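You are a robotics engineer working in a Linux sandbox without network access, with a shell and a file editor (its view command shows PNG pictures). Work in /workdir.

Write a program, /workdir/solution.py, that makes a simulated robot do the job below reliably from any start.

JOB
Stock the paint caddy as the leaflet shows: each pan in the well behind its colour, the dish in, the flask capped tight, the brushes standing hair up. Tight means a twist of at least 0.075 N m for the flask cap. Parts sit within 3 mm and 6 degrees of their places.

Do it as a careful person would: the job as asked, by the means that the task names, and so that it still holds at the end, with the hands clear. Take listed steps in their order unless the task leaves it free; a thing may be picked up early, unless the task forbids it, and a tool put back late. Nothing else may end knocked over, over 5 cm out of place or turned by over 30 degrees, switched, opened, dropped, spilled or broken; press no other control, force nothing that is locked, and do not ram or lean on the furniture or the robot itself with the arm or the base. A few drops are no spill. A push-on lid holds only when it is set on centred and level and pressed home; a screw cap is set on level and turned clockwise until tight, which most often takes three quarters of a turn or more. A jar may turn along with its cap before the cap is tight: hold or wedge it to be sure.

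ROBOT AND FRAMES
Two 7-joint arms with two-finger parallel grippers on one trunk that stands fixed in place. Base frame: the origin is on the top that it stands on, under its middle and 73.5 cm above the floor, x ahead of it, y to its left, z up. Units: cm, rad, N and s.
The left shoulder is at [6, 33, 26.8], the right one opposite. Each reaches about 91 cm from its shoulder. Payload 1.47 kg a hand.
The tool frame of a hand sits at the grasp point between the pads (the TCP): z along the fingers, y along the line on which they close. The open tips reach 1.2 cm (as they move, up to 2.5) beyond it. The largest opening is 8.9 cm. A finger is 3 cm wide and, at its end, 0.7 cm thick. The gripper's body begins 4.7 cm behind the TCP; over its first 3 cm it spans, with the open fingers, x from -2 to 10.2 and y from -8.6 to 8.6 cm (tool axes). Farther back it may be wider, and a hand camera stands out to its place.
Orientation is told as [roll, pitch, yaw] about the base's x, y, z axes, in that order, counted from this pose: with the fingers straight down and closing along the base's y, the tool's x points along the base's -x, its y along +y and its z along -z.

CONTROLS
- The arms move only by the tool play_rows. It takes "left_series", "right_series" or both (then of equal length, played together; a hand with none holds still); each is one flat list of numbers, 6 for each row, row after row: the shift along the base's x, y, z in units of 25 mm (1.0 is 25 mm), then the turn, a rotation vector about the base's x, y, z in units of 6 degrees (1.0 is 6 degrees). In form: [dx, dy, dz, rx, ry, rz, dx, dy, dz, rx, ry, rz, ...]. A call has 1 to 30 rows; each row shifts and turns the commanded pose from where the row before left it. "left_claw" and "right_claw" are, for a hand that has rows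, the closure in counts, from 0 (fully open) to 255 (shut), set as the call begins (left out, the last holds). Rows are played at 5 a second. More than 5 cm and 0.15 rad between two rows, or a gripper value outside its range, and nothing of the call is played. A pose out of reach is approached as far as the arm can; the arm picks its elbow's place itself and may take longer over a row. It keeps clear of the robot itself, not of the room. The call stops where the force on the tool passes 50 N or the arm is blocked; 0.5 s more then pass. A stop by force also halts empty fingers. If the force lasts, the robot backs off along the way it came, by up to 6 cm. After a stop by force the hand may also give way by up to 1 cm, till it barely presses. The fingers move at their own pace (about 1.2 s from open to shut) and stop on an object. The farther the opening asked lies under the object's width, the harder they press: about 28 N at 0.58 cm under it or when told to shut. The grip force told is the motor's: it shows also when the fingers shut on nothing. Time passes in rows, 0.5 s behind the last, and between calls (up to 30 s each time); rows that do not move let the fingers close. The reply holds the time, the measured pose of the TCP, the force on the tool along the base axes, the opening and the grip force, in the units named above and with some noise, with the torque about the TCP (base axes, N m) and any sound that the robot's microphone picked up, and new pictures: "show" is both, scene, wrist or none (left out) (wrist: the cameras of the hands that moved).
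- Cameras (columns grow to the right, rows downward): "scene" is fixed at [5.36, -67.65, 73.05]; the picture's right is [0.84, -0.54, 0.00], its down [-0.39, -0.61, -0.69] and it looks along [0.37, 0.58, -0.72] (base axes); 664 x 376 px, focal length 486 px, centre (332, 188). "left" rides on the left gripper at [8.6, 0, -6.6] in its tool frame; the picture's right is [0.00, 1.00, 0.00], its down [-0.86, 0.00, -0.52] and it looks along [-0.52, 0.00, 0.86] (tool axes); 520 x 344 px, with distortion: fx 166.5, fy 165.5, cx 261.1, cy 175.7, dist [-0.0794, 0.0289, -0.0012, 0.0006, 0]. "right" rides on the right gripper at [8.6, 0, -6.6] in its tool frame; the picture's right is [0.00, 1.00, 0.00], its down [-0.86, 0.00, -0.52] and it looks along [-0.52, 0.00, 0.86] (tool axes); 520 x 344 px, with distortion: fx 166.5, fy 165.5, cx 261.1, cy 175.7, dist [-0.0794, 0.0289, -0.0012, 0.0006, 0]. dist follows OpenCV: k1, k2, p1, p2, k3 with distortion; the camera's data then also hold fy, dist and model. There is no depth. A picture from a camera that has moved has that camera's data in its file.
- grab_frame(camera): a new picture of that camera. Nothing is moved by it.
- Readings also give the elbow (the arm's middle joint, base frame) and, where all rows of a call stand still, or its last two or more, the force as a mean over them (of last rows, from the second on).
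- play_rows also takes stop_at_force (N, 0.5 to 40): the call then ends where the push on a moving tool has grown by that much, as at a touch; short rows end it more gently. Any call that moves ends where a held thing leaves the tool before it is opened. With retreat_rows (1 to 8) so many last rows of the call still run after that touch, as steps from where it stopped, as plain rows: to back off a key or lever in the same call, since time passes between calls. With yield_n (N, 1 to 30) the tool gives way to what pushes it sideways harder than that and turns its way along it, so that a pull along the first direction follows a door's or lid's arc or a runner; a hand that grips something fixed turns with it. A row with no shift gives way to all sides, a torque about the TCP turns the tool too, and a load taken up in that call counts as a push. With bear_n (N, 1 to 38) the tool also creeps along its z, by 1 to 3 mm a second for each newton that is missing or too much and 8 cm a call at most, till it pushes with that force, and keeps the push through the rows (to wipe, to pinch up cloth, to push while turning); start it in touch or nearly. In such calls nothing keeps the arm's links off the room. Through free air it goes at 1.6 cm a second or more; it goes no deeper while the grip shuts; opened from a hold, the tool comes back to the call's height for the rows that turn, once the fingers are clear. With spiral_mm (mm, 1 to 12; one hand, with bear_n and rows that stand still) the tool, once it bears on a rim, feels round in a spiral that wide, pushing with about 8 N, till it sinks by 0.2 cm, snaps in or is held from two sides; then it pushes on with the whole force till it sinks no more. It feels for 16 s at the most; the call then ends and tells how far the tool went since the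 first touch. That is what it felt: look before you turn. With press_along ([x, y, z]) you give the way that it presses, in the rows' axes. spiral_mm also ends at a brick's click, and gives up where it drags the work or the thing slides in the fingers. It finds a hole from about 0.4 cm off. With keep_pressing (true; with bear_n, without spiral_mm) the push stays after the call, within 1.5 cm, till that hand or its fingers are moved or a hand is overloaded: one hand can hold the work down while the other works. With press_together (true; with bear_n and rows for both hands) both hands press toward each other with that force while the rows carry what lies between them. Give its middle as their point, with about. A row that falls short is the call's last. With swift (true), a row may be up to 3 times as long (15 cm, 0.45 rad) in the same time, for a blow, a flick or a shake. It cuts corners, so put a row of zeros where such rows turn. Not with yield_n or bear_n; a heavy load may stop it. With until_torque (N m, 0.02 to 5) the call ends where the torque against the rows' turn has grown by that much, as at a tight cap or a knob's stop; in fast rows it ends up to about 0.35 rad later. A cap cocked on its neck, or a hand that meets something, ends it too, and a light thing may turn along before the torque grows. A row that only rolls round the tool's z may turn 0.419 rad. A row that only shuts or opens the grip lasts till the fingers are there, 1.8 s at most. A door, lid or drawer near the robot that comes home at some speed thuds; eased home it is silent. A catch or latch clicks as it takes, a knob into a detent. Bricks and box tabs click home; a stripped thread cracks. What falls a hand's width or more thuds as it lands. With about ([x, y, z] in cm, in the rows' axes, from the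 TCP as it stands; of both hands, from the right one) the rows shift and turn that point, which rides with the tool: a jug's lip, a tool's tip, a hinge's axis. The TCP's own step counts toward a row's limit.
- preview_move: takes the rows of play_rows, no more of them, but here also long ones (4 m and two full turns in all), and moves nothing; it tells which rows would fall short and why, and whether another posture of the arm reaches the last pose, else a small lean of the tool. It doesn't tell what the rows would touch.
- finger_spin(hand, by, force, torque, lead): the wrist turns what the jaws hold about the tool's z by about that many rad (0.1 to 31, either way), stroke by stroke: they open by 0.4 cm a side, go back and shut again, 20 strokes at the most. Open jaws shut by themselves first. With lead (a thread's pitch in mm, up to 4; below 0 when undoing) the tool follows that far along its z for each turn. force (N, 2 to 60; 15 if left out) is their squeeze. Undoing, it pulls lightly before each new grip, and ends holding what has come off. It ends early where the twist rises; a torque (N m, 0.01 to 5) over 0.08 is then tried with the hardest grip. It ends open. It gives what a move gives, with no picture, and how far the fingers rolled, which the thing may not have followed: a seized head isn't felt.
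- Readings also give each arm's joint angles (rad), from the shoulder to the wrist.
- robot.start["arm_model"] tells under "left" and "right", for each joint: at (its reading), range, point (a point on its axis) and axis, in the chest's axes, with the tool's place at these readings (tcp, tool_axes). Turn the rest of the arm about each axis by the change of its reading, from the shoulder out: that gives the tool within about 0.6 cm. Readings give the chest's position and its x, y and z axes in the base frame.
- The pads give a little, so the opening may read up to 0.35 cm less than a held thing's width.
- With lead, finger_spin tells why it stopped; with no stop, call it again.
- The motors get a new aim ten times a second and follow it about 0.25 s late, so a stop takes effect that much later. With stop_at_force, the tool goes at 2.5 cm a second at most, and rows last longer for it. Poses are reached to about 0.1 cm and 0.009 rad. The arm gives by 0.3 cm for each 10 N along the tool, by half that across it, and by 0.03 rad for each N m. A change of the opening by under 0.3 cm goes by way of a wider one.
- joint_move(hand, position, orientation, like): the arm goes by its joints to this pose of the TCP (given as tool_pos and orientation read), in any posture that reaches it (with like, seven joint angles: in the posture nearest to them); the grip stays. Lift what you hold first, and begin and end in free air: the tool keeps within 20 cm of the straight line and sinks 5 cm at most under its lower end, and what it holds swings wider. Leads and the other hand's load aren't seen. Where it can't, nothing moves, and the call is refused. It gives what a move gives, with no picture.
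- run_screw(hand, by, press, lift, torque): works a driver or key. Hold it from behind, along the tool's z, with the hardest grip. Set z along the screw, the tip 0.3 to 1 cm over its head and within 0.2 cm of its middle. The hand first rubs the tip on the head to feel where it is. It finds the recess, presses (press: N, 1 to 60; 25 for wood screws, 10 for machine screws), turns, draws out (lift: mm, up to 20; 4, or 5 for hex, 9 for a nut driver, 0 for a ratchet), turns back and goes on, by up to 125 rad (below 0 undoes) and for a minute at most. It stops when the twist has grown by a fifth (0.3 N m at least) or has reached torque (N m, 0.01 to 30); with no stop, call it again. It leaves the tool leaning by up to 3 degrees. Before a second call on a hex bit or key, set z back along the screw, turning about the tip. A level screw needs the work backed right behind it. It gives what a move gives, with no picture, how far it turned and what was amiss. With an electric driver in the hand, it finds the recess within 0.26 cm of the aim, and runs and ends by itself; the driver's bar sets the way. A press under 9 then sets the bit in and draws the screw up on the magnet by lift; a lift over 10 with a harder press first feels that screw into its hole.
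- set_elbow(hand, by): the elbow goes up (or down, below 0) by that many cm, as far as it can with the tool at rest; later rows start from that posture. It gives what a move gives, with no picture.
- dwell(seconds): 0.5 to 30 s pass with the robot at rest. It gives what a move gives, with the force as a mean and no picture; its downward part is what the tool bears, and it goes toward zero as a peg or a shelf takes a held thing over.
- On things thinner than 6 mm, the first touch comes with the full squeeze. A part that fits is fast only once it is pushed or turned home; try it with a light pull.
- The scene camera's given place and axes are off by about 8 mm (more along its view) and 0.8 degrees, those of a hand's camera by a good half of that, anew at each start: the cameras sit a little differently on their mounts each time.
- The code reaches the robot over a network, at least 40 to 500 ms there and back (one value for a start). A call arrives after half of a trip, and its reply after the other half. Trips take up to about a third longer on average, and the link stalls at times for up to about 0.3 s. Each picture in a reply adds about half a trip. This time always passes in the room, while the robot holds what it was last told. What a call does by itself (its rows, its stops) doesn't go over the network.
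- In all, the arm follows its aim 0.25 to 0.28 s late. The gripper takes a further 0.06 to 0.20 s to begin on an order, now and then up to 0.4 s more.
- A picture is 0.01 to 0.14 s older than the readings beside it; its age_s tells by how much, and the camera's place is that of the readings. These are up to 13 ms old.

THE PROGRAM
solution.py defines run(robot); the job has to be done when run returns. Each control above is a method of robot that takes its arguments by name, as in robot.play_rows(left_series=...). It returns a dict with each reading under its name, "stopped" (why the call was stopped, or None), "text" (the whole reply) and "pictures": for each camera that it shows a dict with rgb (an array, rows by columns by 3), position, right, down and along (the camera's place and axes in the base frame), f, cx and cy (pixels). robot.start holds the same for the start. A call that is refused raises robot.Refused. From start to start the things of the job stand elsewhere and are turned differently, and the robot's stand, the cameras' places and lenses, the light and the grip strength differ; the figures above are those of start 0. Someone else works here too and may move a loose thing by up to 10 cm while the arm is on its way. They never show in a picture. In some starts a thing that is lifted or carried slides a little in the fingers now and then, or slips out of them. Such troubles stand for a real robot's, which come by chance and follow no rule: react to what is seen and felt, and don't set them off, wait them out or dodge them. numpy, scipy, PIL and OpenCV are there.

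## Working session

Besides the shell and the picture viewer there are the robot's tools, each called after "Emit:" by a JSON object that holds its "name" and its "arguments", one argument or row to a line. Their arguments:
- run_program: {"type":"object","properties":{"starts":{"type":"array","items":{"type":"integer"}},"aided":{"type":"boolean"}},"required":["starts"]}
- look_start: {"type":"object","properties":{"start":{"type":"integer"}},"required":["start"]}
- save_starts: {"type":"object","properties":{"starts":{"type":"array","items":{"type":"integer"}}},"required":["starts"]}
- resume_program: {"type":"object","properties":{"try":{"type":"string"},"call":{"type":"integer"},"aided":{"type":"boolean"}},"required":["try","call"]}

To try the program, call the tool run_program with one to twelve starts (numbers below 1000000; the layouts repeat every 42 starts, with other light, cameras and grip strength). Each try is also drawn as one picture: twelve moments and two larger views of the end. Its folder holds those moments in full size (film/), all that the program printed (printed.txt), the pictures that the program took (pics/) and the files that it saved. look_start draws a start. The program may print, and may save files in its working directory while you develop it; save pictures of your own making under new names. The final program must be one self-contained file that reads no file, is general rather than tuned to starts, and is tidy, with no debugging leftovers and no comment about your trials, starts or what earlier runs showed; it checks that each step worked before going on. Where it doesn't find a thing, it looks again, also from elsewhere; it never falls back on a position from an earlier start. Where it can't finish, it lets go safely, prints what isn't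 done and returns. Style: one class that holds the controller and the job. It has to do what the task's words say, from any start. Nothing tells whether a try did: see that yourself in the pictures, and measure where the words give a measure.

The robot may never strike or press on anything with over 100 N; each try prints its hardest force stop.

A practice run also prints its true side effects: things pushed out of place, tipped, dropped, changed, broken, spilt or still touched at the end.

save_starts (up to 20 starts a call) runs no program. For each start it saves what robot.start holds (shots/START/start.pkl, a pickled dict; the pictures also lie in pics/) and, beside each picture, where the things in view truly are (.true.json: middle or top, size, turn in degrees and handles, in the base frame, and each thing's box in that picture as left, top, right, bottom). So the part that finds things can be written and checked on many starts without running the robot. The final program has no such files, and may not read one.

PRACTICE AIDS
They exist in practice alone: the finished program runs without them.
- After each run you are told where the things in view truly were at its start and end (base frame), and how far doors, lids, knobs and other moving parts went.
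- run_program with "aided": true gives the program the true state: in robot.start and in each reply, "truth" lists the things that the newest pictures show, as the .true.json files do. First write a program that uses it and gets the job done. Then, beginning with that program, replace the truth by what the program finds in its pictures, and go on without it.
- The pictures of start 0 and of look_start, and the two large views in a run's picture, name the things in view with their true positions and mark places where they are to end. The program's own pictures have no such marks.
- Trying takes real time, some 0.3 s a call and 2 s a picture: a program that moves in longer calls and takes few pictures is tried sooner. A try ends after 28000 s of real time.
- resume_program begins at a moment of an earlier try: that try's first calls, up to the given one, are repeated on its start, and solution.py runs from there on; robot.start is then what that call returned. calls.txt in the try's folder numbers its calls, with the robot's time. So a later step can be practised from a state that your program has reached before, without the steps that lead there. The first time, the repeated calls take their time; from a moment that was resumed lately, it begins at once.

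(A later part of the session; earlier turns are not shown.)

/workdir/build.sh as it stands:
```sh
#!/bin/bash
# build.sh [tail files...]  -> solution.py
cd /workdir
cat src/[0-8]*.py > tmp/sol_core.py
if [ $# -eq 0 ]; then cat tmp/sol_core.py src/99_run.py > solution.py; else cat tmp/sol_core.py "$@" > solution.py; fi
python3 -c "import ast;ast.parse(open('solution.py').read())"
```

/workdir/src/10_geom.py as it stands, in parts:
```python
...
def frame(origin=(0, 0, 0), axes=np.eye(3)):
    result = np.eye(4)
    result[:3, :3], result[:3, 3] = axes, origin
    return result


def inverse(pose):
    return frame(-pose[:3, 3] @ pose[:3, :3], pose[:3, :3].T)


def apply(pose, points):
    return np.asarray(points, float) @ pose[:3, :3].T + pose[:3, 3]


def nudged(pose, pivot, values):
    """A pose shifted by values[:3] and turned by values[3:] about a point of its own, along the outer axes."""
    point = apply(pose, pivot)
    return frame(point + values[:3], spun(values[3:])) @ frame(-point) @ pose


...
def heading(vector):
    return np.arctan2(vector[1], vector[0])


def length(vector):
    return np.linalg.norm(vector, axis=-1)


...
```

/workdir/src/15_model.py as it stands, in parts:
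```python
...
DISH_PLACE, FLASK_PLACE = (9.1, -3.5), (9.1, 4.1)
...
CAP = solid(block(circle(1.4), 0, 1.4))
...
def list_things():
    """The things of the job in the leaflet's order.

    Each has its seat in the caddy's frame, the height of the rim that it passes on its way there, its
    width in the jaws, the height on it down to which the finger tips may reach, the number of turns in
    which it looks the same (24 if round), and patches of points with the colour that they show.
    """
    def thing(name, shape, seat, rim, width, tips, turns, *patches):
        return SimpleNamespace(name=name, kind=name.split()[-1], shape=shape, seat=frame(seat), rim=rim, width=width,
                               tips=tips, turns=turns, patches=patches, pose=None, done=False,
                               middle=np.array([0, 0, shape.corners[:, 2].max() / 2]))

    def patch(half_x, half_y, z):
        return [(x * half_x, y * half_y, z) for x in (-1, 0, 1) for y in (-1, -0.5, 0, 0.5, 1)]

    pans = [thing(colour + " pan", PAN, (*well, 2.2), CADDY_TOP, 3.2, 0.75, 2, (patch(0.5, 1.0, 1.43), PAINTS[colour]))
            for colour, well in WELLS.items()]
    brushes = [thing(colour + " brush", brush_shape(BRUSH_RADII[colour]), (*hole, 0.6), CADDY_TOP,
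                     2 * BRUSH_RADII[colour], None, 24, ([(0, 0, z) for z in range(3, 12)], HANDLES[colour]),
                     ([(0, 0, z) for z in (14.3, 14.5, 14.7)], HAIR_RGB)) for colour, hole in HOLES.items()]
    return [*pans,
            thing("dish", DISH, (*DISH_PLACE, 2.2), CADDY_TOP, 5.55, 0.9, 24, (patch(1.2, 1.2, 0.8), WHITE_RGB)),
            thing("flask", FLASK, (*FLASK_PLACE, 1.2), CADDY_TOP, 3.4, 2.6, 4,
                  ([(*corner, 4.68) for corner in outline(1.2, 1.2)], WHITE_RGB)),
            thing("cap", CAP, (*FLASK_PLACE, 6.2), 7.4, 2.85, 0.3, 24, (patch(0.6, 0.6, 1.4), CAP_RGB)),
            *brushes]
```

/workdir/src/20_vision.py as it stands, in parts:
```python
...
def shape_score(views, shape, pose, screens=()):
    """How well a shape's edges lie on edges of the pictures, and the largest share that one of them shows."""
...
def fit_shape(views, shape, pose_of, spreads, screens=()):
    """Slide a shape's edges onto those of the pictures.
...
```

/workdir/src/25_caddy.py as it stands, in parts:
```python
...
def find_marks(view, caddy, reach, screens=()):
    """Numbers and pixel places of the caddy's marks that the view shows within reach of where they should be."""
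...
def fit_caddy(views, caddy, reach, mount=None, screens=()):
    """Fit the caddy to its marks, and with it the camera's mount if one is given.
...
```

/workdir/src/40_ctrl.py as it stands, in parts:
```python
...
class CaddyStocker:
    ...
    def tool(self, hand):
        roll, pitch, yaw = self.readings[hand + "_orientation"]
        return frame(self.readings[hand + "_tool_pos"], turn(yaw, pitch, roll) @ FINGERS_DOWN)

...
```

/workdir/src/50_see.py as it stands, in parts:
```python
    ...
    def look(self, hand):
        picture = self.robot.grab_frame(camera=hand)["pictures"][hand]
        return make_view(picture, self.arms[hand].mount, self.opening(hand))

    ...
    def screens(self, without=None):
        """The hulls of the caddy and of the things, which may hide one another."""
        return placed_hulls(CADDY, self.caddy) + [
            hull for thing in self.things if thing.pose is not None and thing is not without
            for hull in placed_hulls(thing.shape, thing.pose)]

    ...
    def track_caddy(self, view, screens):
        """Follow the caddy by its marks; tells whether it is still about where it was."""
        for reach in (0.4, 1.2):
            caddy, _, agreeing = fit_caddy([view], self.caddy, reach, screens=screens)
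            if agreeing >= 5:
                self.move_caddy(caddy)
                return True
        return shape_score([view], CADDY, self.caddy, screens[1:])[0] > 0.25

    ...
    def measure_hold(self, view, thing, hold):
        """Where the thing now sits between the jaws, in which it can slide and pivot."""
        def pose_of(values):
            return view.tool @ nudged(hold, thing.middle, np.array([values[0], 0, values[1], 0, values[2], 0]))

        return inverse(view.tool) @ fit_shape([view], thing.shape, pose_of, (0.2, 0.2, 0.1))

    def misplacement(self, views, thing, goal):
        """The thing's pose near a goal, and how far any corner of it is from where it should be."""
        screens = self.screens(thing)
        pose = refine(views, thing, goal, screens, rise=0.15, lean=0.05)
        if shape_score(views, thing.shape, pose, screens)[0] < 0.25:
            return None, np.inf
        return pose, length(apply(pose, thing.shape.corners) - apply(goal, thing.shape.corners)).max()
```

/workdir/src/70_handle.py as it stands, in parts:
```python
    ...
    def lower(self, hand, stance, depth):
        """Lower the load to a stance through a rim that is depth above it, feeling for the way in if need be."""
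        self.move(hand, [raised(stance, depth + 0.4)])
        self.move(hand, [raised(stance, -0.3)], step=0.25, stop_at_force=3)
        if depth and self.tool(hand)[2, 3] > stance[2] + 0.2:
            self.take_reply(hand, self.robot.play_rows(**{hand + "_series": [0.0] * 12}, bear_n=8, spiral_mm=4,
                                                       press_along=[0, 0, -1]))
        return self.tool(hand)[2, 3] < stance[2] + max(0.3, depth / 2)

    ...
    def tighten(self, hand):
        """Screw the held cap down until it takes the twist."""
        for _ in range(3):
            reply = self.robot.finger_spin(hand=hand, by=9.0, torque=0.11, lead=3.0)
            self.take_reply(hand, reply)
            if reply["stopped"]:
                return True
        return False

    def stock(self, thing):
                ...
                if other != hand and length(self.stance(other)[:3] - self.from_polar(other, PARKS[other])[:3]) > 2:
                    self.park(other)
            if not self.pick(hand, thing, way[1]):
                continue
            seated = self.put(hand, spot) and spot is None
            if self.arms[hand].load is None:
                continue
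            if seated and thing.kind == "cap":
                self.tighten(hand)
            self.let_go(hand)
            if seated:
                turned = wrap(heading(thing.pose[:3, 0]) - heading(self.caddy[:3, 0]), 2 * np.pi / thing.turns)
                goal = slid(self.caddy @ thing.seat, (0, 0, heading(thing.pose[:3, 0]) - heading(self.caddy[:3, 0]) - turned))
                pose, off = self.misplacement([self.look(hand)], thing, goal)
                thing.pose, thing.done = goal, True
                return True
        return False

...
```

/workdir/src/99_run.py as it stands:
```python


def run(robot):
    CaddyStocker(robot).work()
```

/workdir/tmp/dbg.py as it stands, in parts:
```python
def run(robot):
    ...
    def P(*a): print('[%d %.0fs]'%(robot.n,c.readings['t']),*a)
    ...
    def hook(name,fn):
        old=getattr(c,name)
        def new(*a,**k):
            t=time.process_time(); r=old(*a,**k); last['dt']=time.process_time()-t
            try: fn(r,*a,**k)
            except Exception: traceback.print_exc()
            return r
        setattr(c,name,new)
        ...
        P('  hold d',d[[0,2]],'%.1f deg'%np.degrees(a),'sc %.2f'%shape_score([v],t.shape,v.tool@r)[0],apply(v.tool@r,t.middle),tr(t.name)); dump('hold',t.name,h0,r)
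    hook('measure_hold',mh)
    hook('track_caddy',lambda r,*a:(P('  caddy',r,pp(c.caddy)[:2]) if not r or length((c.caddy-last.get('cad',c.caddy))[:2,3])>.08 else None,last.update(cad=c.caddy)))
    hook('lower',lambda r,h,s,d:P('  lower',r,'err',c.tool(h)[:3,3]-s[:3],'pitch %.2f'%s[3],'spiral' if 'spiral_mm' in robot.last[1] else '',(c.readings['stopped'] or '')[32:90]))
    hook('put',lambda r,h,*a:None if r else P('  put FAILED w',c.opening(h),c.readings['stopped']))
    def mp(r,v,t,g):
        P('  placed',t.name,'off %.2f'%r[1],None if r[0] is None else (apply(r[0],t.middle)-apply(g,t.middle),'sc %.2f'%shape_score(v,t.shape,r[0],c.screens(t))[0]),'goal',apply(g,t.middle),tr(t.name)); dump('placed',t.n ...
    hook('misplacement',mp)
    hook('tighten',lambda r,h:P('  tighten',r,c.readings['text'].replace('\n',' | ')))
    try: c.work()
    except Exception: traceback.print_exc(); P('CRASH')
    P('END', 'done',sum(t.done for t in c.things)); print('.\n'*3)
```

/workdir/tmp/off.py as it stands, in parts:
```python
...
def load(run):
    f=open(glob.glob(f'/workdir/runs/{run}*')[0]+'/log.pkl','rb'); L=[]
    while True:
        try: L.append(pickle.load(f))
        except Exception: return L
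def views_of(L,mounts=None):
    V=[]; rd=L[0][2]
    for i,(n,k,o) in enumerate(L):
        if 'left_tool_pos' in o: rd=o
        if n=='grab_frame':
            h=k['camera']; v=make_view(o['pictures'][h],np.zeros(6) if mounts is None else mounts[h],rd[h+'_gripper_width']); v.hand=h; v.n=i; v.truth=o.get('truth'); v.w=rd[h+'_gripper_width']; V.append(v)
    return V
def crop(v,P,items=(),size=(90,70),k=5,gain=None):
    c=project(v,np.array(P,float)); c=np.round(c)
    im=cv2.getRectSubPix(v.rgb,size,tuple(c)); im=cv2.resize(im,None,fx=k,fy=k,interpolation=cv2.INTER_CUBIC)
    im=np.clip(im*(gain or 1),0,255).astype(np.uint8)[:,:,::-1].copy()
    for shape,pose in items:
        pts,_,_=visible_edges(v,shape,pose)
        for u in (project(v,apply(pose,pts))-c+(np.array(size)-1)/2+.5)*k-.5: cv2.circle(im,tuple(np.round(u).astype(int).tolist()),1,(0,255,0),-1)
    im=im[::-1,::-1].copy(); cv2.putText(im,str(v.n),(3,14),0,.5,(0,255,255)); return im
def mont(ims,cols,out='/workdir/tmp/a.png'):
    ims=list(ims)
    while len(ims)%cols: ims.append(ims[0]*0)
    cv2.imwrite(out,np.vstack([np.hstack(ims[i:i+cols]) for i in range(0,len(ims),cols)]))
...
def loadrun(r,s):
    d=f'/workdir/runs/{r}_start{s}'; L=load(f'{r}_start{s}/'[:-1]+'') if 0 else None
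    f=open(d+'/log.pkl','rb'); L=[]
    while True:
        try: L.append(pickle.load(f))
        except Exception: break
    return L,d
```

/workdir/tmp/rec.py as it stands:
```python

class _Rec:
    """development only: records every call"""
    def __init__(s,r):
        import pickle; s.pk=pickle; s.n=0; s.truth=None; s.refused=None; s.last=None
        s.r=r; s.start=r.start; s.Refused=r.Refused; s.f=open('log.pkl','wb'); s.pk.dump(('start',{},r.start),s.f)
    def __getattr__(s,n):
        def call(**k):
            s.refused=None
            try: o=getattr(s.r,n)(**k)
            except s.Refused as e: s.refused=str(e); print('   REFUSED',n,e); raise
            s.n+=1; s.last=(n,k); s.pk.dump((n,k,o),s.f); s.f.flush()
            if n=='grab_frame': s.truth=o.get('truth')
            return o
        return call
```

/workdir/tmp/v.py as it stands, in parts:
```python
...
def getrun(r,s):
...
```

View /workdir/tmp/a.png

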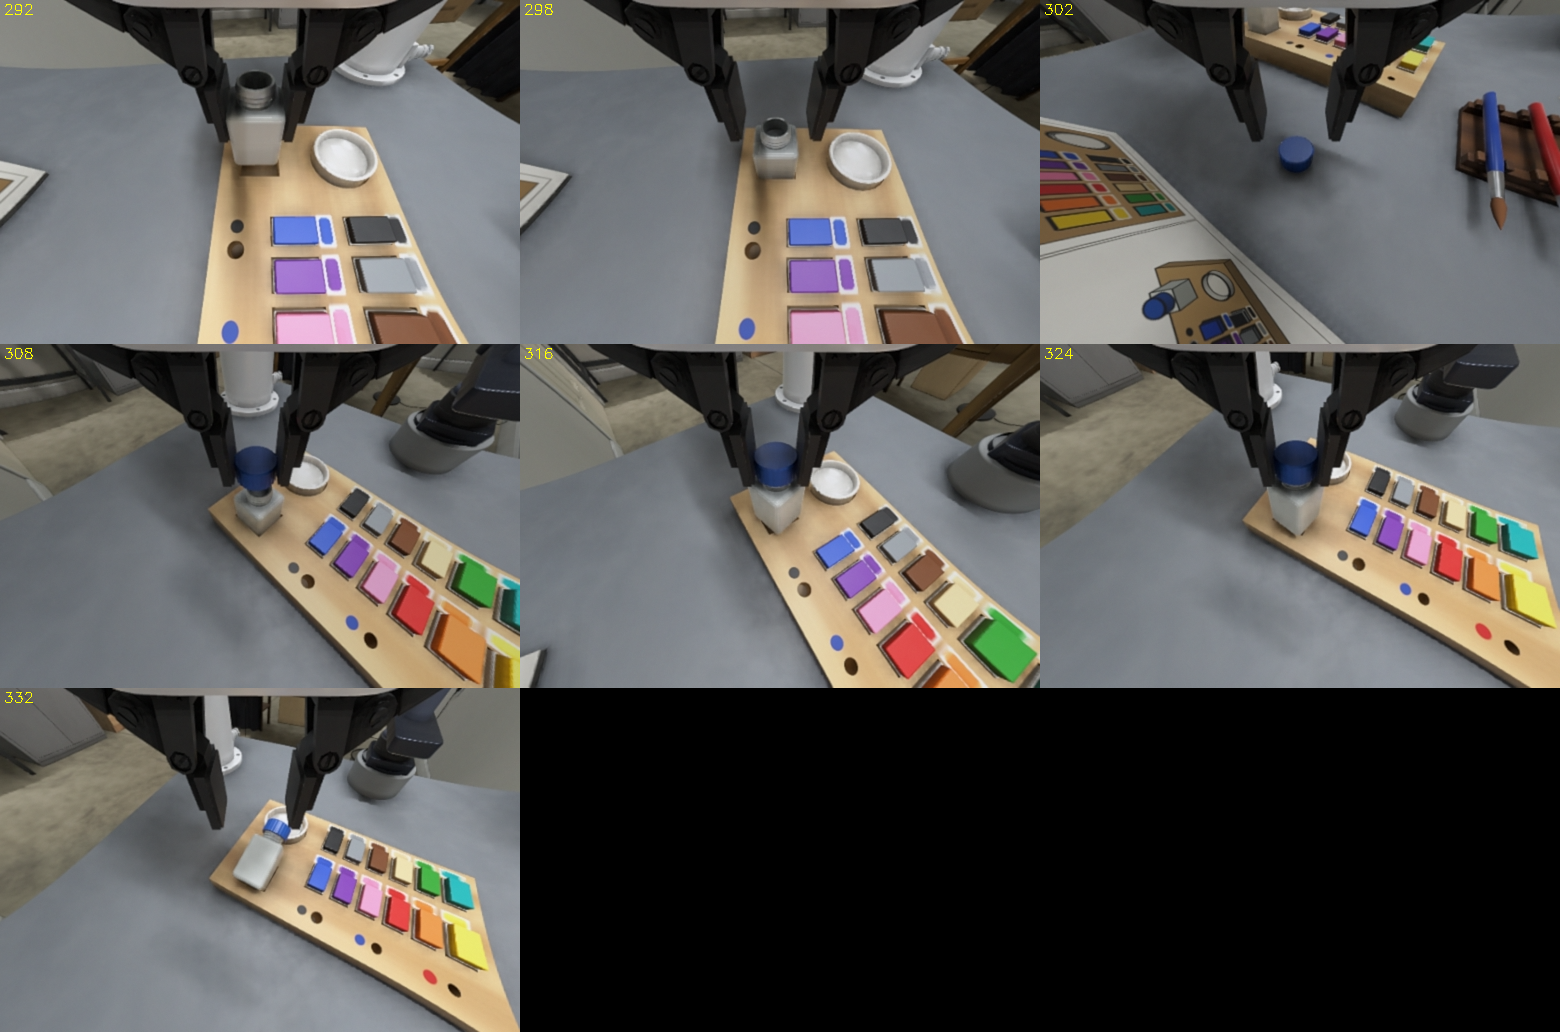

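```bash
cd /workdir && cat > tmp/q1.py <<'EOF'
from v import *
L,E,V,m=getrun('012',2)
cad=[e[3] for e in E if e[1]=='calib'][-1]
for v in V:
    if v.n<72 or 333<v.n<480: continue
    T={t['name']:t for t in v.truth or []}
    if 'paint caddy' not in T: continue
    c=cad
    for reach in (0.8,0.3): c,_,ag=fit_caddy([v],c,reach)
    nums,_=find_marks(v,c,0.3)
    t=T['paint caddy']; print(v.n,t['centre'],t['yaw'],'fit',c[:2,3],round(np.degrees(heading(c[:,0])),2),ag,len(nums),nums, [(k,T[k]['centre']) for k in ('mixing dish','square water flask') if k in T and v.n>280])
EOF
cd tmp && python3 q1.py | cut -c1-220; cd ..; python3 - <<'EOF'
import json,glob
d=json.load(open(sorted(glob.glob('/workdir/shots/2/pics/*scene.true.json'))[0]))
print(json.dumps(d)[:1500])
EOF
```

```text
76 [24.8, -3.4, 1.4] -97.0 fit [24.677 -3.484] -94.82 2 2 [12 15] []
84 [24.8, -3.4, 1.4] -97.0 fit [24.818 -3.423] -96.47 12 12 [ 1  3  4  6  7  8 10 13 14 15 16 17] []
90 [24.9, -3.2, 1.4] -96.0 fit [24.888 -3.29 ] -95.92 13 13 [ 1  3  4  6  7  8 10 11 13 14 15 16 17] []
94 [24.9, -3.2, 1.4] -96.0 fit [24.805 -3.399] -96.53 0 0 [] []
100 [24.9, -3.2, 1.4] -96.0 fit [24.91  -3.311] -95.97 10 10 [ 3  4  6  7  8 10 13 14 16 17] []
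105 [24.9, -3.2, 1.4] -96.0 fit [24.889 -3.314] -95.99 12 12 [ 1  2  3  4  6  7  8 10 13 14 16 17] []
109 [24.9, -3.2, 1.4] -96.0 fit [24.805 -3.399] -96.53 0 0 [] []
115 [24.9, -3.2, 1.4] -96.0 fit [24.886 -3.304] -95.96 12 12 [ 3  4  5  6  7  8 10 11 13 14 16 17] []
121 [25.0, -3.2, 1.4] -96.0 fit [25.006 -3.238] -95.82 12 12 [ 3  4  5  6  7  8 10 11 13 14 16 17] []
125 [25.0, -3.2, 1.4] -96.0 fit [24.805 -3.399] -96.53 0 0 [] []
131 [25.0, -3.2, 1.4] -96.0 fit [25.014 -3.233] -95.78 8 8 [ 4  5  7  8 10 11 14 17] []
136 [25.0, -3.2, 1.4] -96.0 fit [25.019 -3.217] -95.82 10 10 [ 0  3  4  5  7  8 10 11 14 17] []
144 [25.0, -3.2, 1.4] -96.0 fit [24.805 -3.399] -96.53 0 0 [] []
150 [25.0, -3.2, 1.4] -96.0 fit [25.039 -3.205] -95.77 8 8 [ 4  5  7  8 10 11 14 17] []
155 [25.0, -3.2, 1.4] -96.0 fit [25.003 -3.223] -95.82 10 10 [ 0  1  3  4  5  8 10 11 14 17] []
159 [25.0, -3.2, 1.4] -96.0 fit [24.857 -3.121] -95.81 2 2 [12 15] []
165 [25.0, -3.2, 1.4] -96.0 fit [25.015 -3.256] -95.8 3 3 [ 0 10 11] []
170 [25.0, -3.2, 1.4] -96.0 fit [25.02  -3.211] -95.81 5 5 [ 0  1 10 11 17] []
174 [25.0, -3.2, 1.4] -96.0 fit [24.878 -3.179] -96.1 3 3 [12 15 16] []
180 [25.0, -3.2, 1.4] -96.0 fit [24.995 -3.16 ] -95.78 8 8 [ 1  3  7  8 12 13 15 16] []
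185 [25.0, -3.2, 1.4] -96.0 fit [24.985 -3.173] -95.8 11 11 [ 0  1  2  3  6  7  8 12 13 15 16] []
189 [25.0, -3.2, 1.4] -96.0 fit [24.805 -3.399] -96.53 0 0 [] []
195 [25.0, -3.2, 1.4] -96.0 fit [25.011 -3.194] -95.8 9 9 [ 3  4  8 10 12 13 14 15 16] []
200 [25.0, -3.2, 1.4] -96.0 fit [24.984 -3.21 ] -95.81 10 10 [ 3  4  8 10 12 13 14 15 16 17] []
204 [25.0, -3.2, 1.4] -96.0 fit [24.84  -2.989] -96.51 1 1 [12] []
210 [25.0, -3.2, 1.4] -96.0 fit [24.992 -3.194] -95.78 11 11 [ 3  4  5 10 11 12 13 14 15 16 17] []
215 [25.0, -3.2, 1.4] -96.0 fit [25.001 -3.193] -95.79 12 12 [ 3  4  5  8 10 11 12 13 14 15 16 17] []
223 [25.0, -3.2, 1.4] -96.0 fit [24.805 -3.399] -96.53 0 0 [] []
229 [25.0, -3.2, 1.4] -96.0 fit [25.028 -3.201] -95.85 10 10 [ 3  5 10 11 12 13 14 15 16 17] []
234 [25.0, -3.2, 1.4] -96.0 fit [25.002 -3.207] -95.9 14 14 [ 3  4  5  6  7  8 10 11 12 13 14 15 16 17] []
238 [25.0, -3.2, 1.4] -96.0 fit [24.873 -3.221] -96.16 2 2 [12 15] []
244 [25.0, -3.2, 1.4] -96.0 fit [25.018 -3.173] -95.77 5 5 [11 13 14 16 17] []
249 [25.0, -3.2, 1.4] -96.0 fit [25.022 -3.2  ] -95.79 11 11 [ 0  4  5  6  7 10 11 13 14 16 17] []
254 [25.0, -3.2, 1.4] -96.0 fit [24.856 -3.047] -96.09 6 6 [12 13 14 15 16 17] []
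260 [25.0, -3.2, 1.4] -96.0 fit [25.008 -3.168] -95.83 5 5 [ 6 13 14 16 17] []
266 [24.9, -3.0, 1.4] -97.0 fit [24.9   -3.072] -96.58 9 9 [ 0  6  7  8 11 13 14 16 17] []
270 [24.9, -3.0, 1.4] -97.0 fit [24.872 -3.183] -96.45 3 3 [13 15 16] []
276 [24.9, -3.0, 1.4] -97.0 fit [24.846 -3.103] -96.57 3 3 [ 0  1 12] []
282 [24.9, -3.1, 1.4] -97.0 fit [24.833 -3.11 ] -96.46 6 6 [ 0  1  6  7  8 12] [('mixing dish', [20.3, -11.8, 3.1]), ('square water flask', [43.8, -5.4, 3.1])]
286 [24.9, -3.1, 1.4] -97.0 fit [24.875 -3.156] -96.74 6 6 [12 13 14 15 16 17] [('mixing dish', [20.3, -11.8, 3.1]), ('square water flask', [43.8, -5.4, 3.1])]
292 [24.9, -3.1, 1.4] -97.0 fit [24.856 -3.14 ] -96.55 4 4 [ 0  1 12 15] [('mixing dish', [20.3, -11.8, 3.1]), ('square water flask', [28.2, -12.6, 7.4])]
298 [24.9, -3.1, 1.4] -97.0 fit [24.858 -3.113] -96.54 4 4 [ 0  1 12 15] [('mixing dish', [20.3, -11.8, 3.1]), ('square water flask', [27.9, -12.6, 4.3])]
302 [24.9, -3.1, 1.4] -97.0 fit [24.943 -3.073] -97.21 2 2 [12 15] [('mixing dish', [20.3, -11.8, 3.1]), ('square water flask', [27.9, -12.6, 4.3])]
308 [24.9, -3.1, 1.4] -97.0 fit [24.828 -3.131] -96.57 4 4 [12 13 15 16] [('mixing dish', [20.3, -11.8, 3.1]), ('square water flask', [27.9, -12.6, 4.3])]
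316 [25.1, -3.4, 1.4] -96.0 fit [25.024 -3.422] -95.91 3 3 [12 13 15] [('mixing dish', [20.6, -12.1, 3.1]), ('square water flask', [28.2, -12.5, 6.4])]
324 [25.1, -3.4, 1.4] -96.0 fit [25.018 -3.428] -95.78 6 6 [12 13 14 15 16 17] [('mixing dish', [20.6, -12.1, 3.1]), ('square water flask', [28.4, -12.6, 6.6])]
332 [25.1, -3.3, 1.4] -96.0 fit [25.014 -3.418] -95.73 6 6 [12 13 14 15 16 17] [('mixing dish', [20.6, -12.1, 3.1]), ('square water flask', [27.2, -12.8, 4.3])]
482 [25.1, -3.3, 1.4] -96.0 fit [25.072 -3.354] -96.27 3 3 [14 16 17] [('mixing dish', [20.6, -12.1, 3.1]), ('square water flask', [27.2, -12.8, 4.3])]
488 [25.1, -3.3, 1.4] -96.0 fit [25.02  -3.407] -95.83 3 3 [0 6 7] [('mixing dish', [20.6, -12.1, 3.1]), ('square water flask', [27.2, -12.8, 4.3])]
494 [25.1, -3.6, 1.4] -97.0 fit [25.039 -3.649] -96.77 5 5 [0 1 6 7 8] [('mixing dish', [20.5, -12.3, 3.1]), ('square water flask', [27.0, -13.0, 4.4])]
498 [25.1, -3.6, 1.4] -97.0 fit [25.063 -3.664] -96.8 3 3 [14 16 17] [('mixing dish', [20.5, -12.3, 3.1]), ('square water flask', [27.0, -13.0, 4.4])]
504 [25.1, -3.6, 1.4] -97.0 fit [25.042 -3.669] -96.59 5 5 [0 1 6 7 8] [('mixing dish', [20.5, -12.3, 3.1]), ('square water flask', [27.0, -13.0, 4.4])]
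510 [25.1, -3.6, 1.4] -97.0 fit [25.052 -3.672] -96.74 7 7 [ 0  1  3  6  7  8 10] [('mixing dish', [20.5, -12.3, 3.1]), ('square water flask', [27.0, -13.0, 4.4])]
514 [25.1, -3.6, 1.4] -97.0 fit [25.066 -3.678] -96.9 2 2 [14 17] [('mixing dish', [20.5, -12.3, 3.1]), ('square water flask', [27.0, -13.0, 4.4])]
521 [25.1, -3.6, 1.4] -97.0 fit [25.074 -3.672] -96.72 8 8 [ 0  1  3  4  6  7  8 10] [('mixing dish', [20.5, -12.3, 3.1]), ('square water flask', [27.0, -13.0, 4.4])]
526 [25.1, -3.6, 1.4] -97.0 fit [25.066 -3.683] -96.69 10 10 [ 0  1  3  4  5  6  7  8 10 11] [('mixing dish', [20.5, -12.3, 3.1]), ('square water flask', [27.0, -13.0, 4.4])]
{"time_s": 0.0, "things": [{"name": "paint caddy", "centre": [24.8, -3.4, 1.4], "size": [27.0, 15.0, 2.8], "yaw": -97.0, "tilt": 0, "foot_top_z": [0.0, 2.8], "box": [237, 164, 372, 299]}, {"name": "yellow paint pan", "centre": [34.9, -28.5, 0.7], "size": [2.0, 3.2, 1.4], "yaw": -80.0, "tilt": 0, "foot_top_z": [0.0, 1.5], "box": [418, 273, 436, 293]}, {"name": "orange paint pan", "centre": [22.5, -31.4, 0.7], "size": [2.0, 3.2, 1.4], "yaw": -101.0, "tilt": 0, "foot_top_z": [0.0, 1.5], "box": [382, 327, 403, 347]}, {"name": "red paint pan", "centre": [45.8, -19.9, 0.7], "size": [2.0, 3.2, 1.4], "yaw": -99.0, "tilt": 0, "foot_top_z": [0.0, 1.5], "box": [422, 214, 440, 230]}, {"name": "pink paint pan", "centre": [29.4, -27.1, 0.7], "size": [2.0, 3.2, 1.4], "yaw": -95.0, "tilt": 0, "foot_top_z": [0.0, 1.5], "box": [392, 286, 411, 305]}, {"name": "purple paint pan", "centre": [52.1, -25.9, 0.7], "size": [2.0, 3.2, 1.4], "yaw": -90.0, "tilt": 0, "foot_top_z": [0.0, 1.5], "box": [464, 215, 482, 233]}, {"name": "blue paint pan", "centre": [11.6, -16.3, 0.7], "size": [2.0, 3.2, 1.4], "yaw": -87.0, "tilt": 0, "foot_top_z": [0.0, 1.5], "box":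 [281, 303, 301, 323]}, {"name": "teal paint pan", "centre": [28.1, -33.8, 0.7], "size": [2.0, 3.2, 1.4], "yaw": -41.0, "tilt": 0, "foot_top_z": [0.0, 1.5], "box": [417, 316, 431, 336]}, {"name": "green paint pan", "centre": [40.5, -27.1, 0.7], "size": [2.0, 3.2, 1.4], "yaw": -76.0, "tilt": 0, "foot_top_z": [0.0, 1.5], "box": [432, 251, 449, 270]}, {
```

```bash
cd /workdir && cat > tmp/x_cap.py <<'EOF'

def run(robot):
    import os
    np.set_printoptions(suppress=True,precision=2,linewidth=250)
    robot=_Rec(robot); print(list(robot.start.keys()), os.path.exists('/workdir/runs/012_start2/log.pkl'), os.getcwd())
    def S(tag,o): print(tag,o['t'],o['right_tool_pos'],o['right_orientation'],'F',o['right_wrist_force'],'M',o['right_moment'],'w',o['right_gripper_width'],o['right_grip_force'],'j7',o['right_joint angles'][6],'|',o['stopped'],'|',[ (k,o[k]) for k in o if not k.startswith(('left_','right_','chest')) and k not in('t','stopped','text','pictures','truth')]); return o
    o=robot.start; p=np.array(o['right_tool_pos'])
    d=(np.array([27.87,-12.62,10.7])-p)/2.5
    S('hover',robot.play_rows(right_series=[*map(float,d),0,0,0]+[0.0]*6))
    robot.grab_frame(camera='right')
    for i in range(3):
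        S('down',robot.play_rows(right_series=[0,0,-0.06,0,0,0]*(12 if i==0 else 3),stop_at_force=3))
        S('dwell',robot.dwell(seconds=0.6))
    robot.grab_frame(camera='right')
    for i in range(3):
        o=S('spin',robot.finger_spin(hand='right',by=3.0,torque=0.1,lead=3.0)); print(o['text'])
        T=robot.grab_frame(camera='right').get('truth'); print([(t['name'],t['centre'],t['yaw'],t['tilt']) for t in T if 'flask' in t['name'] or 'cad' in t['name'] or 'cap' in t['name']])
EOF
./build.sh tmp/rec.py tmp/x_cap.py
```

```text
(no output)
```

Emit:
{"name": "resume_program", "arguments": {
  "try": "012_start2",
  "call": 307,
  "aided": true
}}

```text
start 2: the program ran to its end; ended at 566 s after 15 calls; force stops 0; side effects: none; picture: runs/013_start2/film.png
truly, at the start (base frame, cm): paint caddy middle [24.8, -3.4, 1.4], turned -97.0 degrees; yellow paint pan middle [34.9, -28.5, 0.7], turned -80.0 degrees; orange paint pan middle [22.5, -31.4, 0.7], turned -101.0 degrees; red paint pan middle [45.8, -19.9, 0.7], turned -99.0 degrees; pink paint pan middle [29.4, -27.1, 0.7], turned -95.0 degrees; purple paint pan middle [52.1, -25.9, 0.7], turned -90.0 degrees; blue paint pan middle [11.6, -16.3, 0.7], turned -87.0 degrees; teal paint pan middle [28.1, -33.8, 0.7], turned -41.0 degrees; green paint pan middle [40.5, -27.1, 0.7], turned -76.0 degrees; beige paint pan middle [17.8, -21.1, 0.7], turned -80.0 degrees; brown paint pan middle [40.2, -32.2, 0.7], turned -61.0 degrees; grey paint pan middle [30.1, -21.4, 0.7], turned -106.0 degrees; black paint pan middle [38.8, -22.4, 0.7], turned 113.0 degrees; mixing dish middle [42.9, -13.2, 0.9], turned -114.0 degrees; square water flask middle [43.8, -5.4, 3.1], turned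 -113.0 degrees; thin red brush middle [35.3, 20.4, 1.7], turned -90.0 degrees
truly, at the end (base frame, cm): paint caddy middle [24.9, -3.1, 1.4], turned -97.0 degrees; yellow paint pan middle [27.8, 7.9, 2.9], turned 83.0 degrees; red paint pan middle [27.1, 2.4, 2.9], turned -97.0 degrees; pink paint pan middle [26.8, -0.4, 2.9], turned -97.0 degrees; purple paint pan middle [26.4, -3.2, 2.9], turned -97.0 degrees; blue paint pan middle [26.1, -6.0, 2.9], turned 83.0 degrees; teal paint pan middle [22.2, 8.5, 2.9], turned 85.0 degrees; green paint pan middle [21.9, 5.8, 2.9], turned 83.0 degrees; beige paint pan middle [21.6, 3.0, 2.9], turned -97.0 degrees; brown paint pan middle [21.3, 0.2, 2.9], turned 83.0 degrees; grey paint pan middle [20.9, -2.5, 2.9], turned -97.0 degrees; black paint pan middle [20.6, -5.3, 2.9], turned -97.0 degrees; mixing dish middle [20.3, -11.8, 3.1], turned -89.0 degrees; square water flask middle [27.9, -12.5, 4.3], turned -97.0 degrees; thin red brush middle [35.3, 20.4, 1.7], turned -90.0 degrees; medium blue brush middle [35.3, 16.8, 1.8], turned -90.0 degrees
les: [0.091, -0.457, 0.719, 2.796, 0.438, 0.75, 2.745]
right_elbow: [-3.68, -30.43, 54.81]
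chest position: [0.0, -0.01, 26.79]
chest axes: [[1.0, 0.0, 0.0], [0.0, 1.0, 0.0], [0.0, 0.0, 1.0]]
fingers rolled: 3.002
strokes: 2
[('paint caddy', [24.9, -3.1, 1.4], -97.0, 0), ('square water flask', [27.8, -12.6, 4.3], -97.0, 0)]
spin 542.8 [27.88, -12.57, 9.75] [0.004, -0.005, 0.962] F [-0.4, -0.6, -0.6] M [0.04, -0.01, 0.01] w 4.39 0.0 j7 2.503 | None | [('fingers rolled', 3.002), ('strokes', 3)]
t: 542.8
left_tool_pos: [36.0, 33.03, 27.0]
left_orientation: [0.0, 0.002, 1.601]
left_wrist_force: [-0.5, 0.3, -0.5]
left_mean force: [-0.03, 0.3, 0.01]
left_moment: [0.0, 0.02, 0.0]
left_gripper_width: 8.89
left_grip_force: 0.1
left_joint angles: [0.024, -0.618, -0.021, 2.47, -0.01, 1.29, -1.531]
left_elbow: [-6.84, 33.15, 53.64]
right_tool_pos: [27.88, -12.57, 9.75]
right_orientation: [0.004, -0.005, 0.962]
right_wrist_force: [-0.4, -0.6, -0.6]
right_mean force: [-0.03, -0.21, -0.03]
right_moment: [0.04, -0.01, 0.01]
right_gripper_width: 4.39
right_grip_force: 0.0
right_joint angles: [-0.052, -0.517, 0.871, 2.789, 0.571, 0.785, 2.503]
right_elbow: [-5.54, -28.39, 54.03]
chest position: [0.0, -0.01, 26.79]
chest axes: [[1.0, 0.0, 0.0], [0.0, 1.0, 0.0], [0.0, 0.0, 1.0]]
fingers rolled: 3.002
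strokes: 3
[('paint caddy', [24.9, -3.1, 1.4], -97.0, 0), ('square water flask', [27.9, -12.6, 4.3], -99.0, 0)]
spin 565.5 [27.82, -12.62, 9.62] [0.004, -0.005, 1.103] F [0.6, 0.1, 0.3] M [-0.02, -0.02, -0.01] w 4.39 0.0 j7 2.384 | None | [('fingers rolled', 3.002), ('strokes', 3)]
t: 565.5
left_tool_pos: [36.0, 33.03, 27.0]
left_orientation: [0.0, 0.002, 1.601]
left_wrist_force: [-0.4, 0.5, -0.1]
left_mean force: [-0.01, 0.07, -0.04]
left_moment: [-0.05, 0.01, 0.01]
left_gripper_width: 8.89
left_grip_force: 0.1
left_joint angles: [0.024, -0.618, -0.021, 2.47, -0.01, 1.29, -1.531]
left_elbow: [-6.84, 33.15, 53.64]
right_tool_pos: [27.82, -12.62, 9.62]
right_orientation: [0.004, -0.005, 1.103]
right_wrist_force: [0.6, 0.1, 0.3]
right_mean force: [0.03, -0.21, 0.21]
right_moment: [-0.02, -0.02, -0.01]
right_gripper_width: 4.39
right_grip_force: 0.0
right_joint angles: [-0.016, -0.499, 0.836, 2.796, 0.545, 0.77, 2.384]
right_elbow: [-5.03, -29.04, 54.3]
chest position: [0.0, -0.01, 26.79]
chest axes: [[1.0, 0.0, 0.0], [0.0, 1.0, 0.0], [0.0, 0.0, 1.0]]
fingers rolled: 3.002
strokes: 3
[('paint caddy', [24.9, -3.1, 1.4], -97.0, 0), ('square water flask', [27.9, -12.5, 4.3], -97.0, 0)]
```

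```bash
cd /workdir && grep -v '^left_\|^right_\|^chest\|^t:' runs/013_start2/printed.txt | cut -c1-300; python3 - <<'EOF'
import sys; sys.path.insert(0,'tmp')
from v import *
L,d=loadrun('013',2); V=views_of(L)
mont([crop(v,(27.9,-12.6,7),size=(110,110),k=3) for v in V],5)
EOF
```

```text
['stopped', 'text', 't', 'left_tool_pos', 'left_orientation', 'left_wrist_force', 'left_moment', 'left_gripper_width', 'left_grip_force', 'left_joint angles', 'left_elbow', 'right_tool_pos', 'right_orientation', 'right_wrist_force', 'right_moment', 'right_gripper_width', 'right_grip_force', 'right_j
hover 502.1 [27.76, -12.59, 10.76] [0.0, 0.002, -2.456] F [0.4, -0.3, 0.1] M [0.04, -0.01, 0.02] w 2.89 21.7 j7 0.056 | None | [("right joints allow a turn about the tool's z of", [3.84, -4.014])]
down 504.6 [27.84, -12.53, 9.97] [0.0, 0.002, -2.456] F [0.2, -0.4, 0.3] M [-0.02, 0.0, -0.02] w 2.89 21.9 j7 0.056 | stopped in row 7 (right hand): the force on the tool changed by as much as was asked; the commanded pose now lies on the row's line, as far along as the tool got | [("right joints al
dwell 505.9 [27.84, -12.53, 9.97] [0.0, 0.002, -2.456] F [-0.5, -1.0, -0.5] M [0.03, 0.03, 0.0] w 2.89 21.7 j7 0.056 | None | []
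down 507.1 [27.85, -12.52, 9.97] [0.0, 0.0, -2.456] F [-0.1, -0.3, 1.0] M [0.02, 0.04, -0.03] w 2.89 22.0 j7 0.056 | stopped in row 2 (right hand): the force on the tool changed by as much as was asked; the commanded pose now lies on the row's line, as far along as the tool got | [("right joints all
dwell 508.4 [27.85, -12.52, 9.97] [0.0, 0.002, -2.456] F [0.3, 0.4, 0.8] M [-0.01, 0.01, 0.02] w 2.89 22.2 j7 0.056 | None | []
down 509.6 [27.87, -12.54, 9.97] [0.0, 0.002, -2.456] F [0.0, 0.1, -0.2] M [0.0, 0.03, -0.01] w 2.89 21.7 j7 0.054 | stopped in row 2 (right hand): the force on the tool changed by as much as was asked; the commanded pose now lies on the row's line, as far along as the tool got | [("right joints all
dwell 510.9 [27.88, -12.55, 9.97] [0.0, 0.002, -2.456] F [-0.3, 0.8, 0.9] M [0.03, 0.0, 0.0] w 2.89 21.9 j7 0.054 | None | []
spin 519.5 [27.85, -12.6, 9.85] [-0.002, 0.002, 0.822] F [0.6, 0.0, -0.6] M [0.01, 0.01, -0.01] w 4.39 0.1 j7 2.745 | None | [('fingers rolled', 3.002), ('strokes', 2)]
fingers rolled: 3.002
strokes: 2
[('paint caddy', [24.9, -3.1, 1.4], -97.0, 0), ('square water flask', [27.8, -12.6, 4.3], -97.0, 0)]
spin 542.8 [27.88, -12.57, 9.75] [0.004, -0.005, 0.962] F [-0.4, -0.6, -0.6] M [0.04, -0.01, 0.01] w 4.39 0.0 j7 2.503 | None | [('fingers rolled', 3.002), ('strokes', 3)]
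fingers rolled: 3.002
strokes: 3
[('paint caddy', [24.9, -3.1, 1.4], -97.0, 0), ('square water flask', [27.9, -12.6, 4.3], -99.0, 0)]
spin 565.5 [27.82, -12.62, 9.62] [0.004, -0.005, 1.103] F [0.6, 0.1, 0.3] M [-0.02, -0.02, -0.01] w 4.39 0.0 j7 2.384 | None | [('fingers rolled', 3.002), ('strokes', 3)]
fingers rolled: 3.002
strokes: 3
[('paint caddy', [24.9, -3.1, 1.4], -97.0, 0), ('square water flask', [27.9, -12.5, 4.3], -97.0, 0)]
```

View /workdir/tmp/a.png

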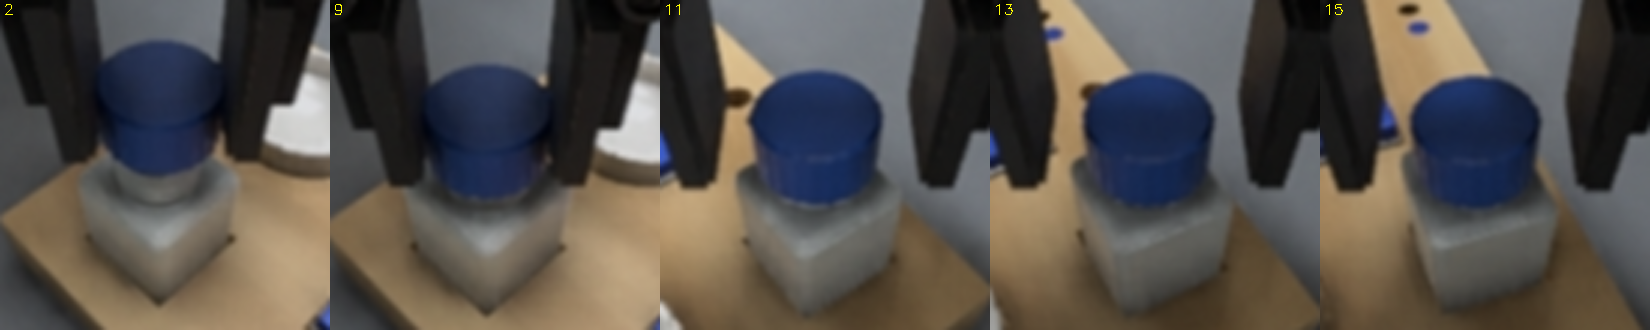

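```bash
cd /workdir && tail -5 runs/013_start2/calls.txt | cut -c1-200; head -1 runs/013_start2/printed.txt | cut -c300-; cat > tmp/q2.py <<'EOF'
from v import *
_,E,_,m=getrun('012',2)
for r in sys.argv[1:]:
  L,d=loadrun(r,2); V=views_of(L,m)
  for v in V:
    best=None
    for z in np.arange(5.8,8.2,.1):
        p0=frame((27.87,-12.57,z))
        p=fit_shape([v],CAP,lambda x:nudged(p0,(0,0,.7),np.r_[x,0,0,0]),(.03,.03,.1))
        s=shape_score([v],CAP,p)[0]
        if best is None or s>best[0]: best=(s,p)
    print(v.n,round(best[0],2),best[1][:3,3],v.tool[:3,3])
EOF
cd tmp; python3 q2.py 013
```

```text
318 519.7 s grab_frame
319 542.8 s finger_spin
320 543.0 s grab_frame
321 565.5 s finger_spin
322 565.7 s grab_frame
joint angles', 'right_elbow', "right joints allow a turn about the tool's z of", 'chest position', 'chest axes', 'truth', 'pictures', 'arm_model'] True /workdir/runs/013_start2
2 0.38 [ 27.871 -12.573   7.963] [ 27.79  -12.61   10.734]
9 0.34 [ 27.868 -12.562   7.128] [ 27.889 -12.591   9.976]
11 0.5 [ 27.878 -12.575   6.838] [ 27.816 -12.642   9.858]
13 0.53 [ 27.884 -12.587   6.833] [ 27.885 -12.609   9.755]
15 0.53 [ 27.85  -12.565   6.656] [ 27.8   -12.62    9.646]
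```

```bash
cd /workdir && cat > tmp/x_cap.py <<'EOF'

def run(robot):
    np.set_printoptions(suppress=True,precision=2,linewidth=250)
    robot=_Rec(robot)
    def S(tag,o): print(tag,o['t'],o['right_tool_pos'],o['right_orientation'],'F',o['right_wrist_force'],'M',o['right_moment'],'w',o['right_gripper_width'],o['right_grip_force'],'j7',o['right_joint angles'][6],'|',o['stopped'],'|',[ (k,o[k]) for k in o if not k.startswith(('left_','right','chest')) and k not in('t','stopped','text','pictures','truth')]); return o
    for i in range(6):
        o=S('spin',robot.finger_spin(hand='right',by=3.0,torque=0.1,lead=3.0))
        T=robot.grab_frame(camera='right').get('truth'); print([(t['name'],t['centre'],t['yaw'],t['tilt']) for t in T if 'flask' in t['name'] or 'cad' in t['name'] or 'cap' in t['name']])
EOF
./build.sh tmp/rec.py tmp/x_cap.py
```

```text
(no output)
```

Emit:
{"name": "resume_program", "arguments": {
  "try": "013_start2",
  "call": 321,
  "aided": true
}}

```text
start 2: the program ran to its end; ended at 677 s after 12 calls; force stops 0; side effects: none; picture: runs/014_start2/film.png
truly, at the start (base frame, cm): paint caddy middle [24.8, -3.4, 1.4], turned -97.0 degrees; yellow paint pan middle [34.9, -28.5, 0.7], turned -80.0 degrees; orange paint pan middle [22.5, -31.4, 0.7], turned -101.0 degrees; red paint pan middle [45.8, -19.9, 0.7], turned -99.0 degrees; pink paint pan middle [29.4, -27.1, 0.7], turned -95.0 degrees; purple paint pan middle [52.1, -25.9, 0.7], turned -90.0 degrees; blue paint pan middle [11.6, -16.3, 0.7], turned -87.0 degrees; teal paint pan middle [28.1, -33.8, 0.7], turned -41.0 degrees; green paint pan middle [40.5, -27.1, 0.7], turned -76.0 degrees; beige paint pan middle [17.8, -21.1, 0.7], turned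 -80.0 degrees; brown paint pan middle [40.2, -32.2, 0.7], turned -61.0 degrees; grey paint pan middle [30.1, -21.4, 0.7], turned -106.0 degrees; black paint pan middle [38.8, -22.4, 0.7], turned 113.0 degrees; mixing dish middle [42.9, -13.2, 0.9], turned -114.0 degrees; square water flask middle [43.8, -5.4, 3.1], turned -113.0 degrees; thin red brush middle [35.3, 20.4, 1.7], turned -90.0 degrees
truly, at the end (base frame, cm): paint caddy middle [24.9, -3.1, 1.4], turned -97.0 degrees; yellow paint pan middle [27.8, 7.9, 2.9], turned 83.0 degrees; orange paint pan middle [27.5, 5.1, 2.9], turned -97.0 degrees; red paint pan middle [27.1, 2.4, 2.9], turned -97.0 degrees; pink paint pan middle [26.8, -0.4, 2.9], turned -97.0 degrees; blue paint pan middle [26.1, -6.0, 2.9], turned 83.0 degrees; brown paint pan middle [21.3, 0.2, 2.9], turned 83.0 degrees; grey paint pan middle [20.9, -2.5, 2.9], turned -97.0 degrees; black paint pan middle [20.6, -5.3, 2.9], turned -97.0 degrees; mixing dish middle [20.3, -11.8, 3.1], turned -89.0 degrees; square water flask middle [27.9, -12.6, 4.3], turned -96.0 degrees; thin red brush middle [35.3, 20.4, 1.7], turned -90.0 degrees; medium blue brush middle [35.3, 16.8, 1.8], turned -90.0 degrees; thick black brush middle [35.3, 23.9, 1.9], turned -90.0 degrees; flask cap middle [27.9, -12.6, 7.0], turned -83.0 degrees; rollerball middle [27.0, 46.0, 5.4], turned -90.0 degrees
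spin 588.4 [27.81, -12.66, 9.58] [-0.002, -0.016, 1.236] F [0.5, 0.8, 0.3] M [0.01, -0.03, 0.04] w 4.4 0.1 j7 2.264 | None | [('fingers rolled', 3.002), ('strokes', 3)]
[('paint caddy', [24.9, -3.1, 1.4], -97.0, 0), ('square water flask', [27.8, -12.6, 4.3], -97.0, 0)]
spin 612.0 [27.85, -12.66, 9.53] [-0.009, -0.023, 1.377] F [0.5, -0.3, -0.5] M [-0.02, 0.0, 0.02] w 4.4 0.1 j7 2.138 | None | [('fingers rolled', 3.002), ('strokes', 3)]
[('paint caddy', [24.9, -3.1, 1.4], -97.0, 0), ('square water flask', [27.9, -12.6, 4.3], -99.0, 0)]
spin 628.4 [27.89, -12.74, 9.48] [0.007, -0.026, 0.47] F [0.0, 0.4, 0.5] M [0.02, -0.02, -0.01] w 4.4 0.1 j7 2.939 | None | [('fingers rolled', 3.002), ('strokes', 2)]
[('paint caddy', [24.9, -3.1, 1.4], -97.0, 0), ('square water flask', [27.9, -12.6, 4.3], -97.0, 0)]
spin 650.2 [27.86, -12.7, 9.5] [-0.028, 0.006, 2.73] F [0.1, -0.2, 0.5] M [0.01, 0.01, 0.02] w 4.4 0.1 j7 0.927 | the twist at the wrist rose to the torque asked for | [('fingers rolled', 0.716), ('strokes', 2)]
[('paint caddy', [24.9, -3.1, 1.4], -97.0, 0), ('square water flask', [27.9, -12.6, 4.3], -96.0, 0)]
spin 663.1 [27.89, -12.67, 9.52] [-0.028, 0.007, 2.559] F [0.6, 0.0, -0.6] M [0.01, 0.01, -0.01] w 4.35 0.1 j7 1.087 | the twist at the wrist rose to the torque asked for | [('fingers rolled', 0.035), ('strokes', 2)]
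[('paint caddy', [24.9, -3.1, 1.4], -97.0, 0), ('square water flask', [27.9, -12.6, 4.3], -95.0, 0)]
spin 676.3 [27.82, -12.6, 9.53] [-0.026, 0.0, 2.372] F [-0.4, -0.6, -0.6] M [0.04, -0.01, 0.01] w 4.28 0.1 j7 1.26 | the twist at the wrist rose to the torque asked for | [('fingers rolled', 0.035), ('strokes', 2)]
[('paint caddy', [24.9, -3.1, 1.4], -97.0, 0), ('square water flask', [27.9, -12.6, 4.3], -96.0, 0)]
```

```bash
cd /workdir/tmp && python3 q2.py 014
```

```text
2 0.51 [ 27.862 -12.571   6.409] [ 27.784 -12.685   9.597]
4 0.53 [ 27.871 -12.578   6.291] [ 27.847 -12.704   9.546]
6 0.51 [ 27.873 -12.589   6.19 ] [ 27.875 -12.766   9.466]
8 0.52 [ 27.865 -12.587   6.189] [ 27.879 -12.758   9.503]
10 0.49 [ 27.864 -12.596   6.236] [ 27.859 -12.713   9.518]
12 0.5 [ 27.857 -12.581   6.181] [ 27.819 -12.636   9.53 ]
```

```bash
cd /workdir && python3 - <<'EOF'
import re
def sub(f,a,b):
    s=open(f).read(); assert a in s,(f,a); open(f,'w').write(s.replace(a,b))
sub('src/50_see.py','if agreeing >= 5:','if agreeing >= 3:')
sub('src/50_see.py','''        return inverse(view.tool) @ fit_shape([view], thing.shape, pose_of, (0.2, 0.2, 0.1))
''','''        pose = fit_shape([view], thing.shape, pose_of, (0.3, 0.3, 0.15))
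        if length(apply(pose, thing.shape.corners) - apply(view.tool @ hold, thing.shape.corners)).max() < 0.3:
            pose = fit_shape([view], thing.shape, pose_of, (0.03, 0.01, 0.003))
        return inverse(view.tool) @ pose
''')
sub('src/15_model.py','(*FLASK_PLACE, 6.2), 7.4,','(*FLASK_PLACE, 7.13), 7.13,')
sub('src/70_handle.py','by=9.0, torque=0.11, lead=3.0','by=24.0, torque=0.12, lead=2.8')
sub('src/70_handle.py','for _ in range(3):\n            reply = self.robot.finger_spin','for _ in range(2):\n            reply = self.robot.finger_spin')
sub('src/70_handle.py','stance[2] + 0.2:','stance[2] + 0.3:')
sub('src/70_handle.py','stance[2] + max(0.3, depth / 2)','stance[2] + max(0.4, depth / 2)')
sub('src/70_handle.py','''                self.tighten(hand)
''','''                self.tighten(hand)
                thing.seat = thing.seat @ frame((0, 0, -0.85))
''')
sub('src/70_handle.py','''            if seated:
                turned''','''            if seated:
                view = self.look(hand)
                self.track_caddy(view, self.screens())
                turned''')
sub('src/70_handle.py','self.misplacement([self.look(hand)], thing, goal)','self.misplacement([view], thing, goal)')
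sub('tmp/dbg.py',"hook('tighten',lambda r,h:P('  tighten',r,c.readings['text'].replace('\\n',' | ')))","hook('tighten',lambda r,h:P('  tighten',r,c.readings['stopped'],c.readings.get('fingers rolled'),c.readings.get('strokes'),c.tool(h)[:3,3]))")
sub('tmp/dbg.py',"print('.\\n'*3)","print((' '*99+'\\n')*16)")
sub('tmp/rec.py',"            if n=='grab_frame'","            if o.get('sound') or 'microphone' in o.get('text','') or 'heard' in o.get('text',''): print('   SOUND',s.n,[l for l in o['text'].split('\\n') if 'sound' in l or 'heard' in l or 'microph' in l])\n            if o.get('stopped') and not any(w in o['stopped'] for w in ('as much as was asked','sank and bears','twist at the wrist')): print('   STOP',s.n,n,o['stopped'])\n            if n=='grab_frame'")
EOF
./build.sh tmp/rec.py tmp/dbg.py
```

```text
(no output)
```

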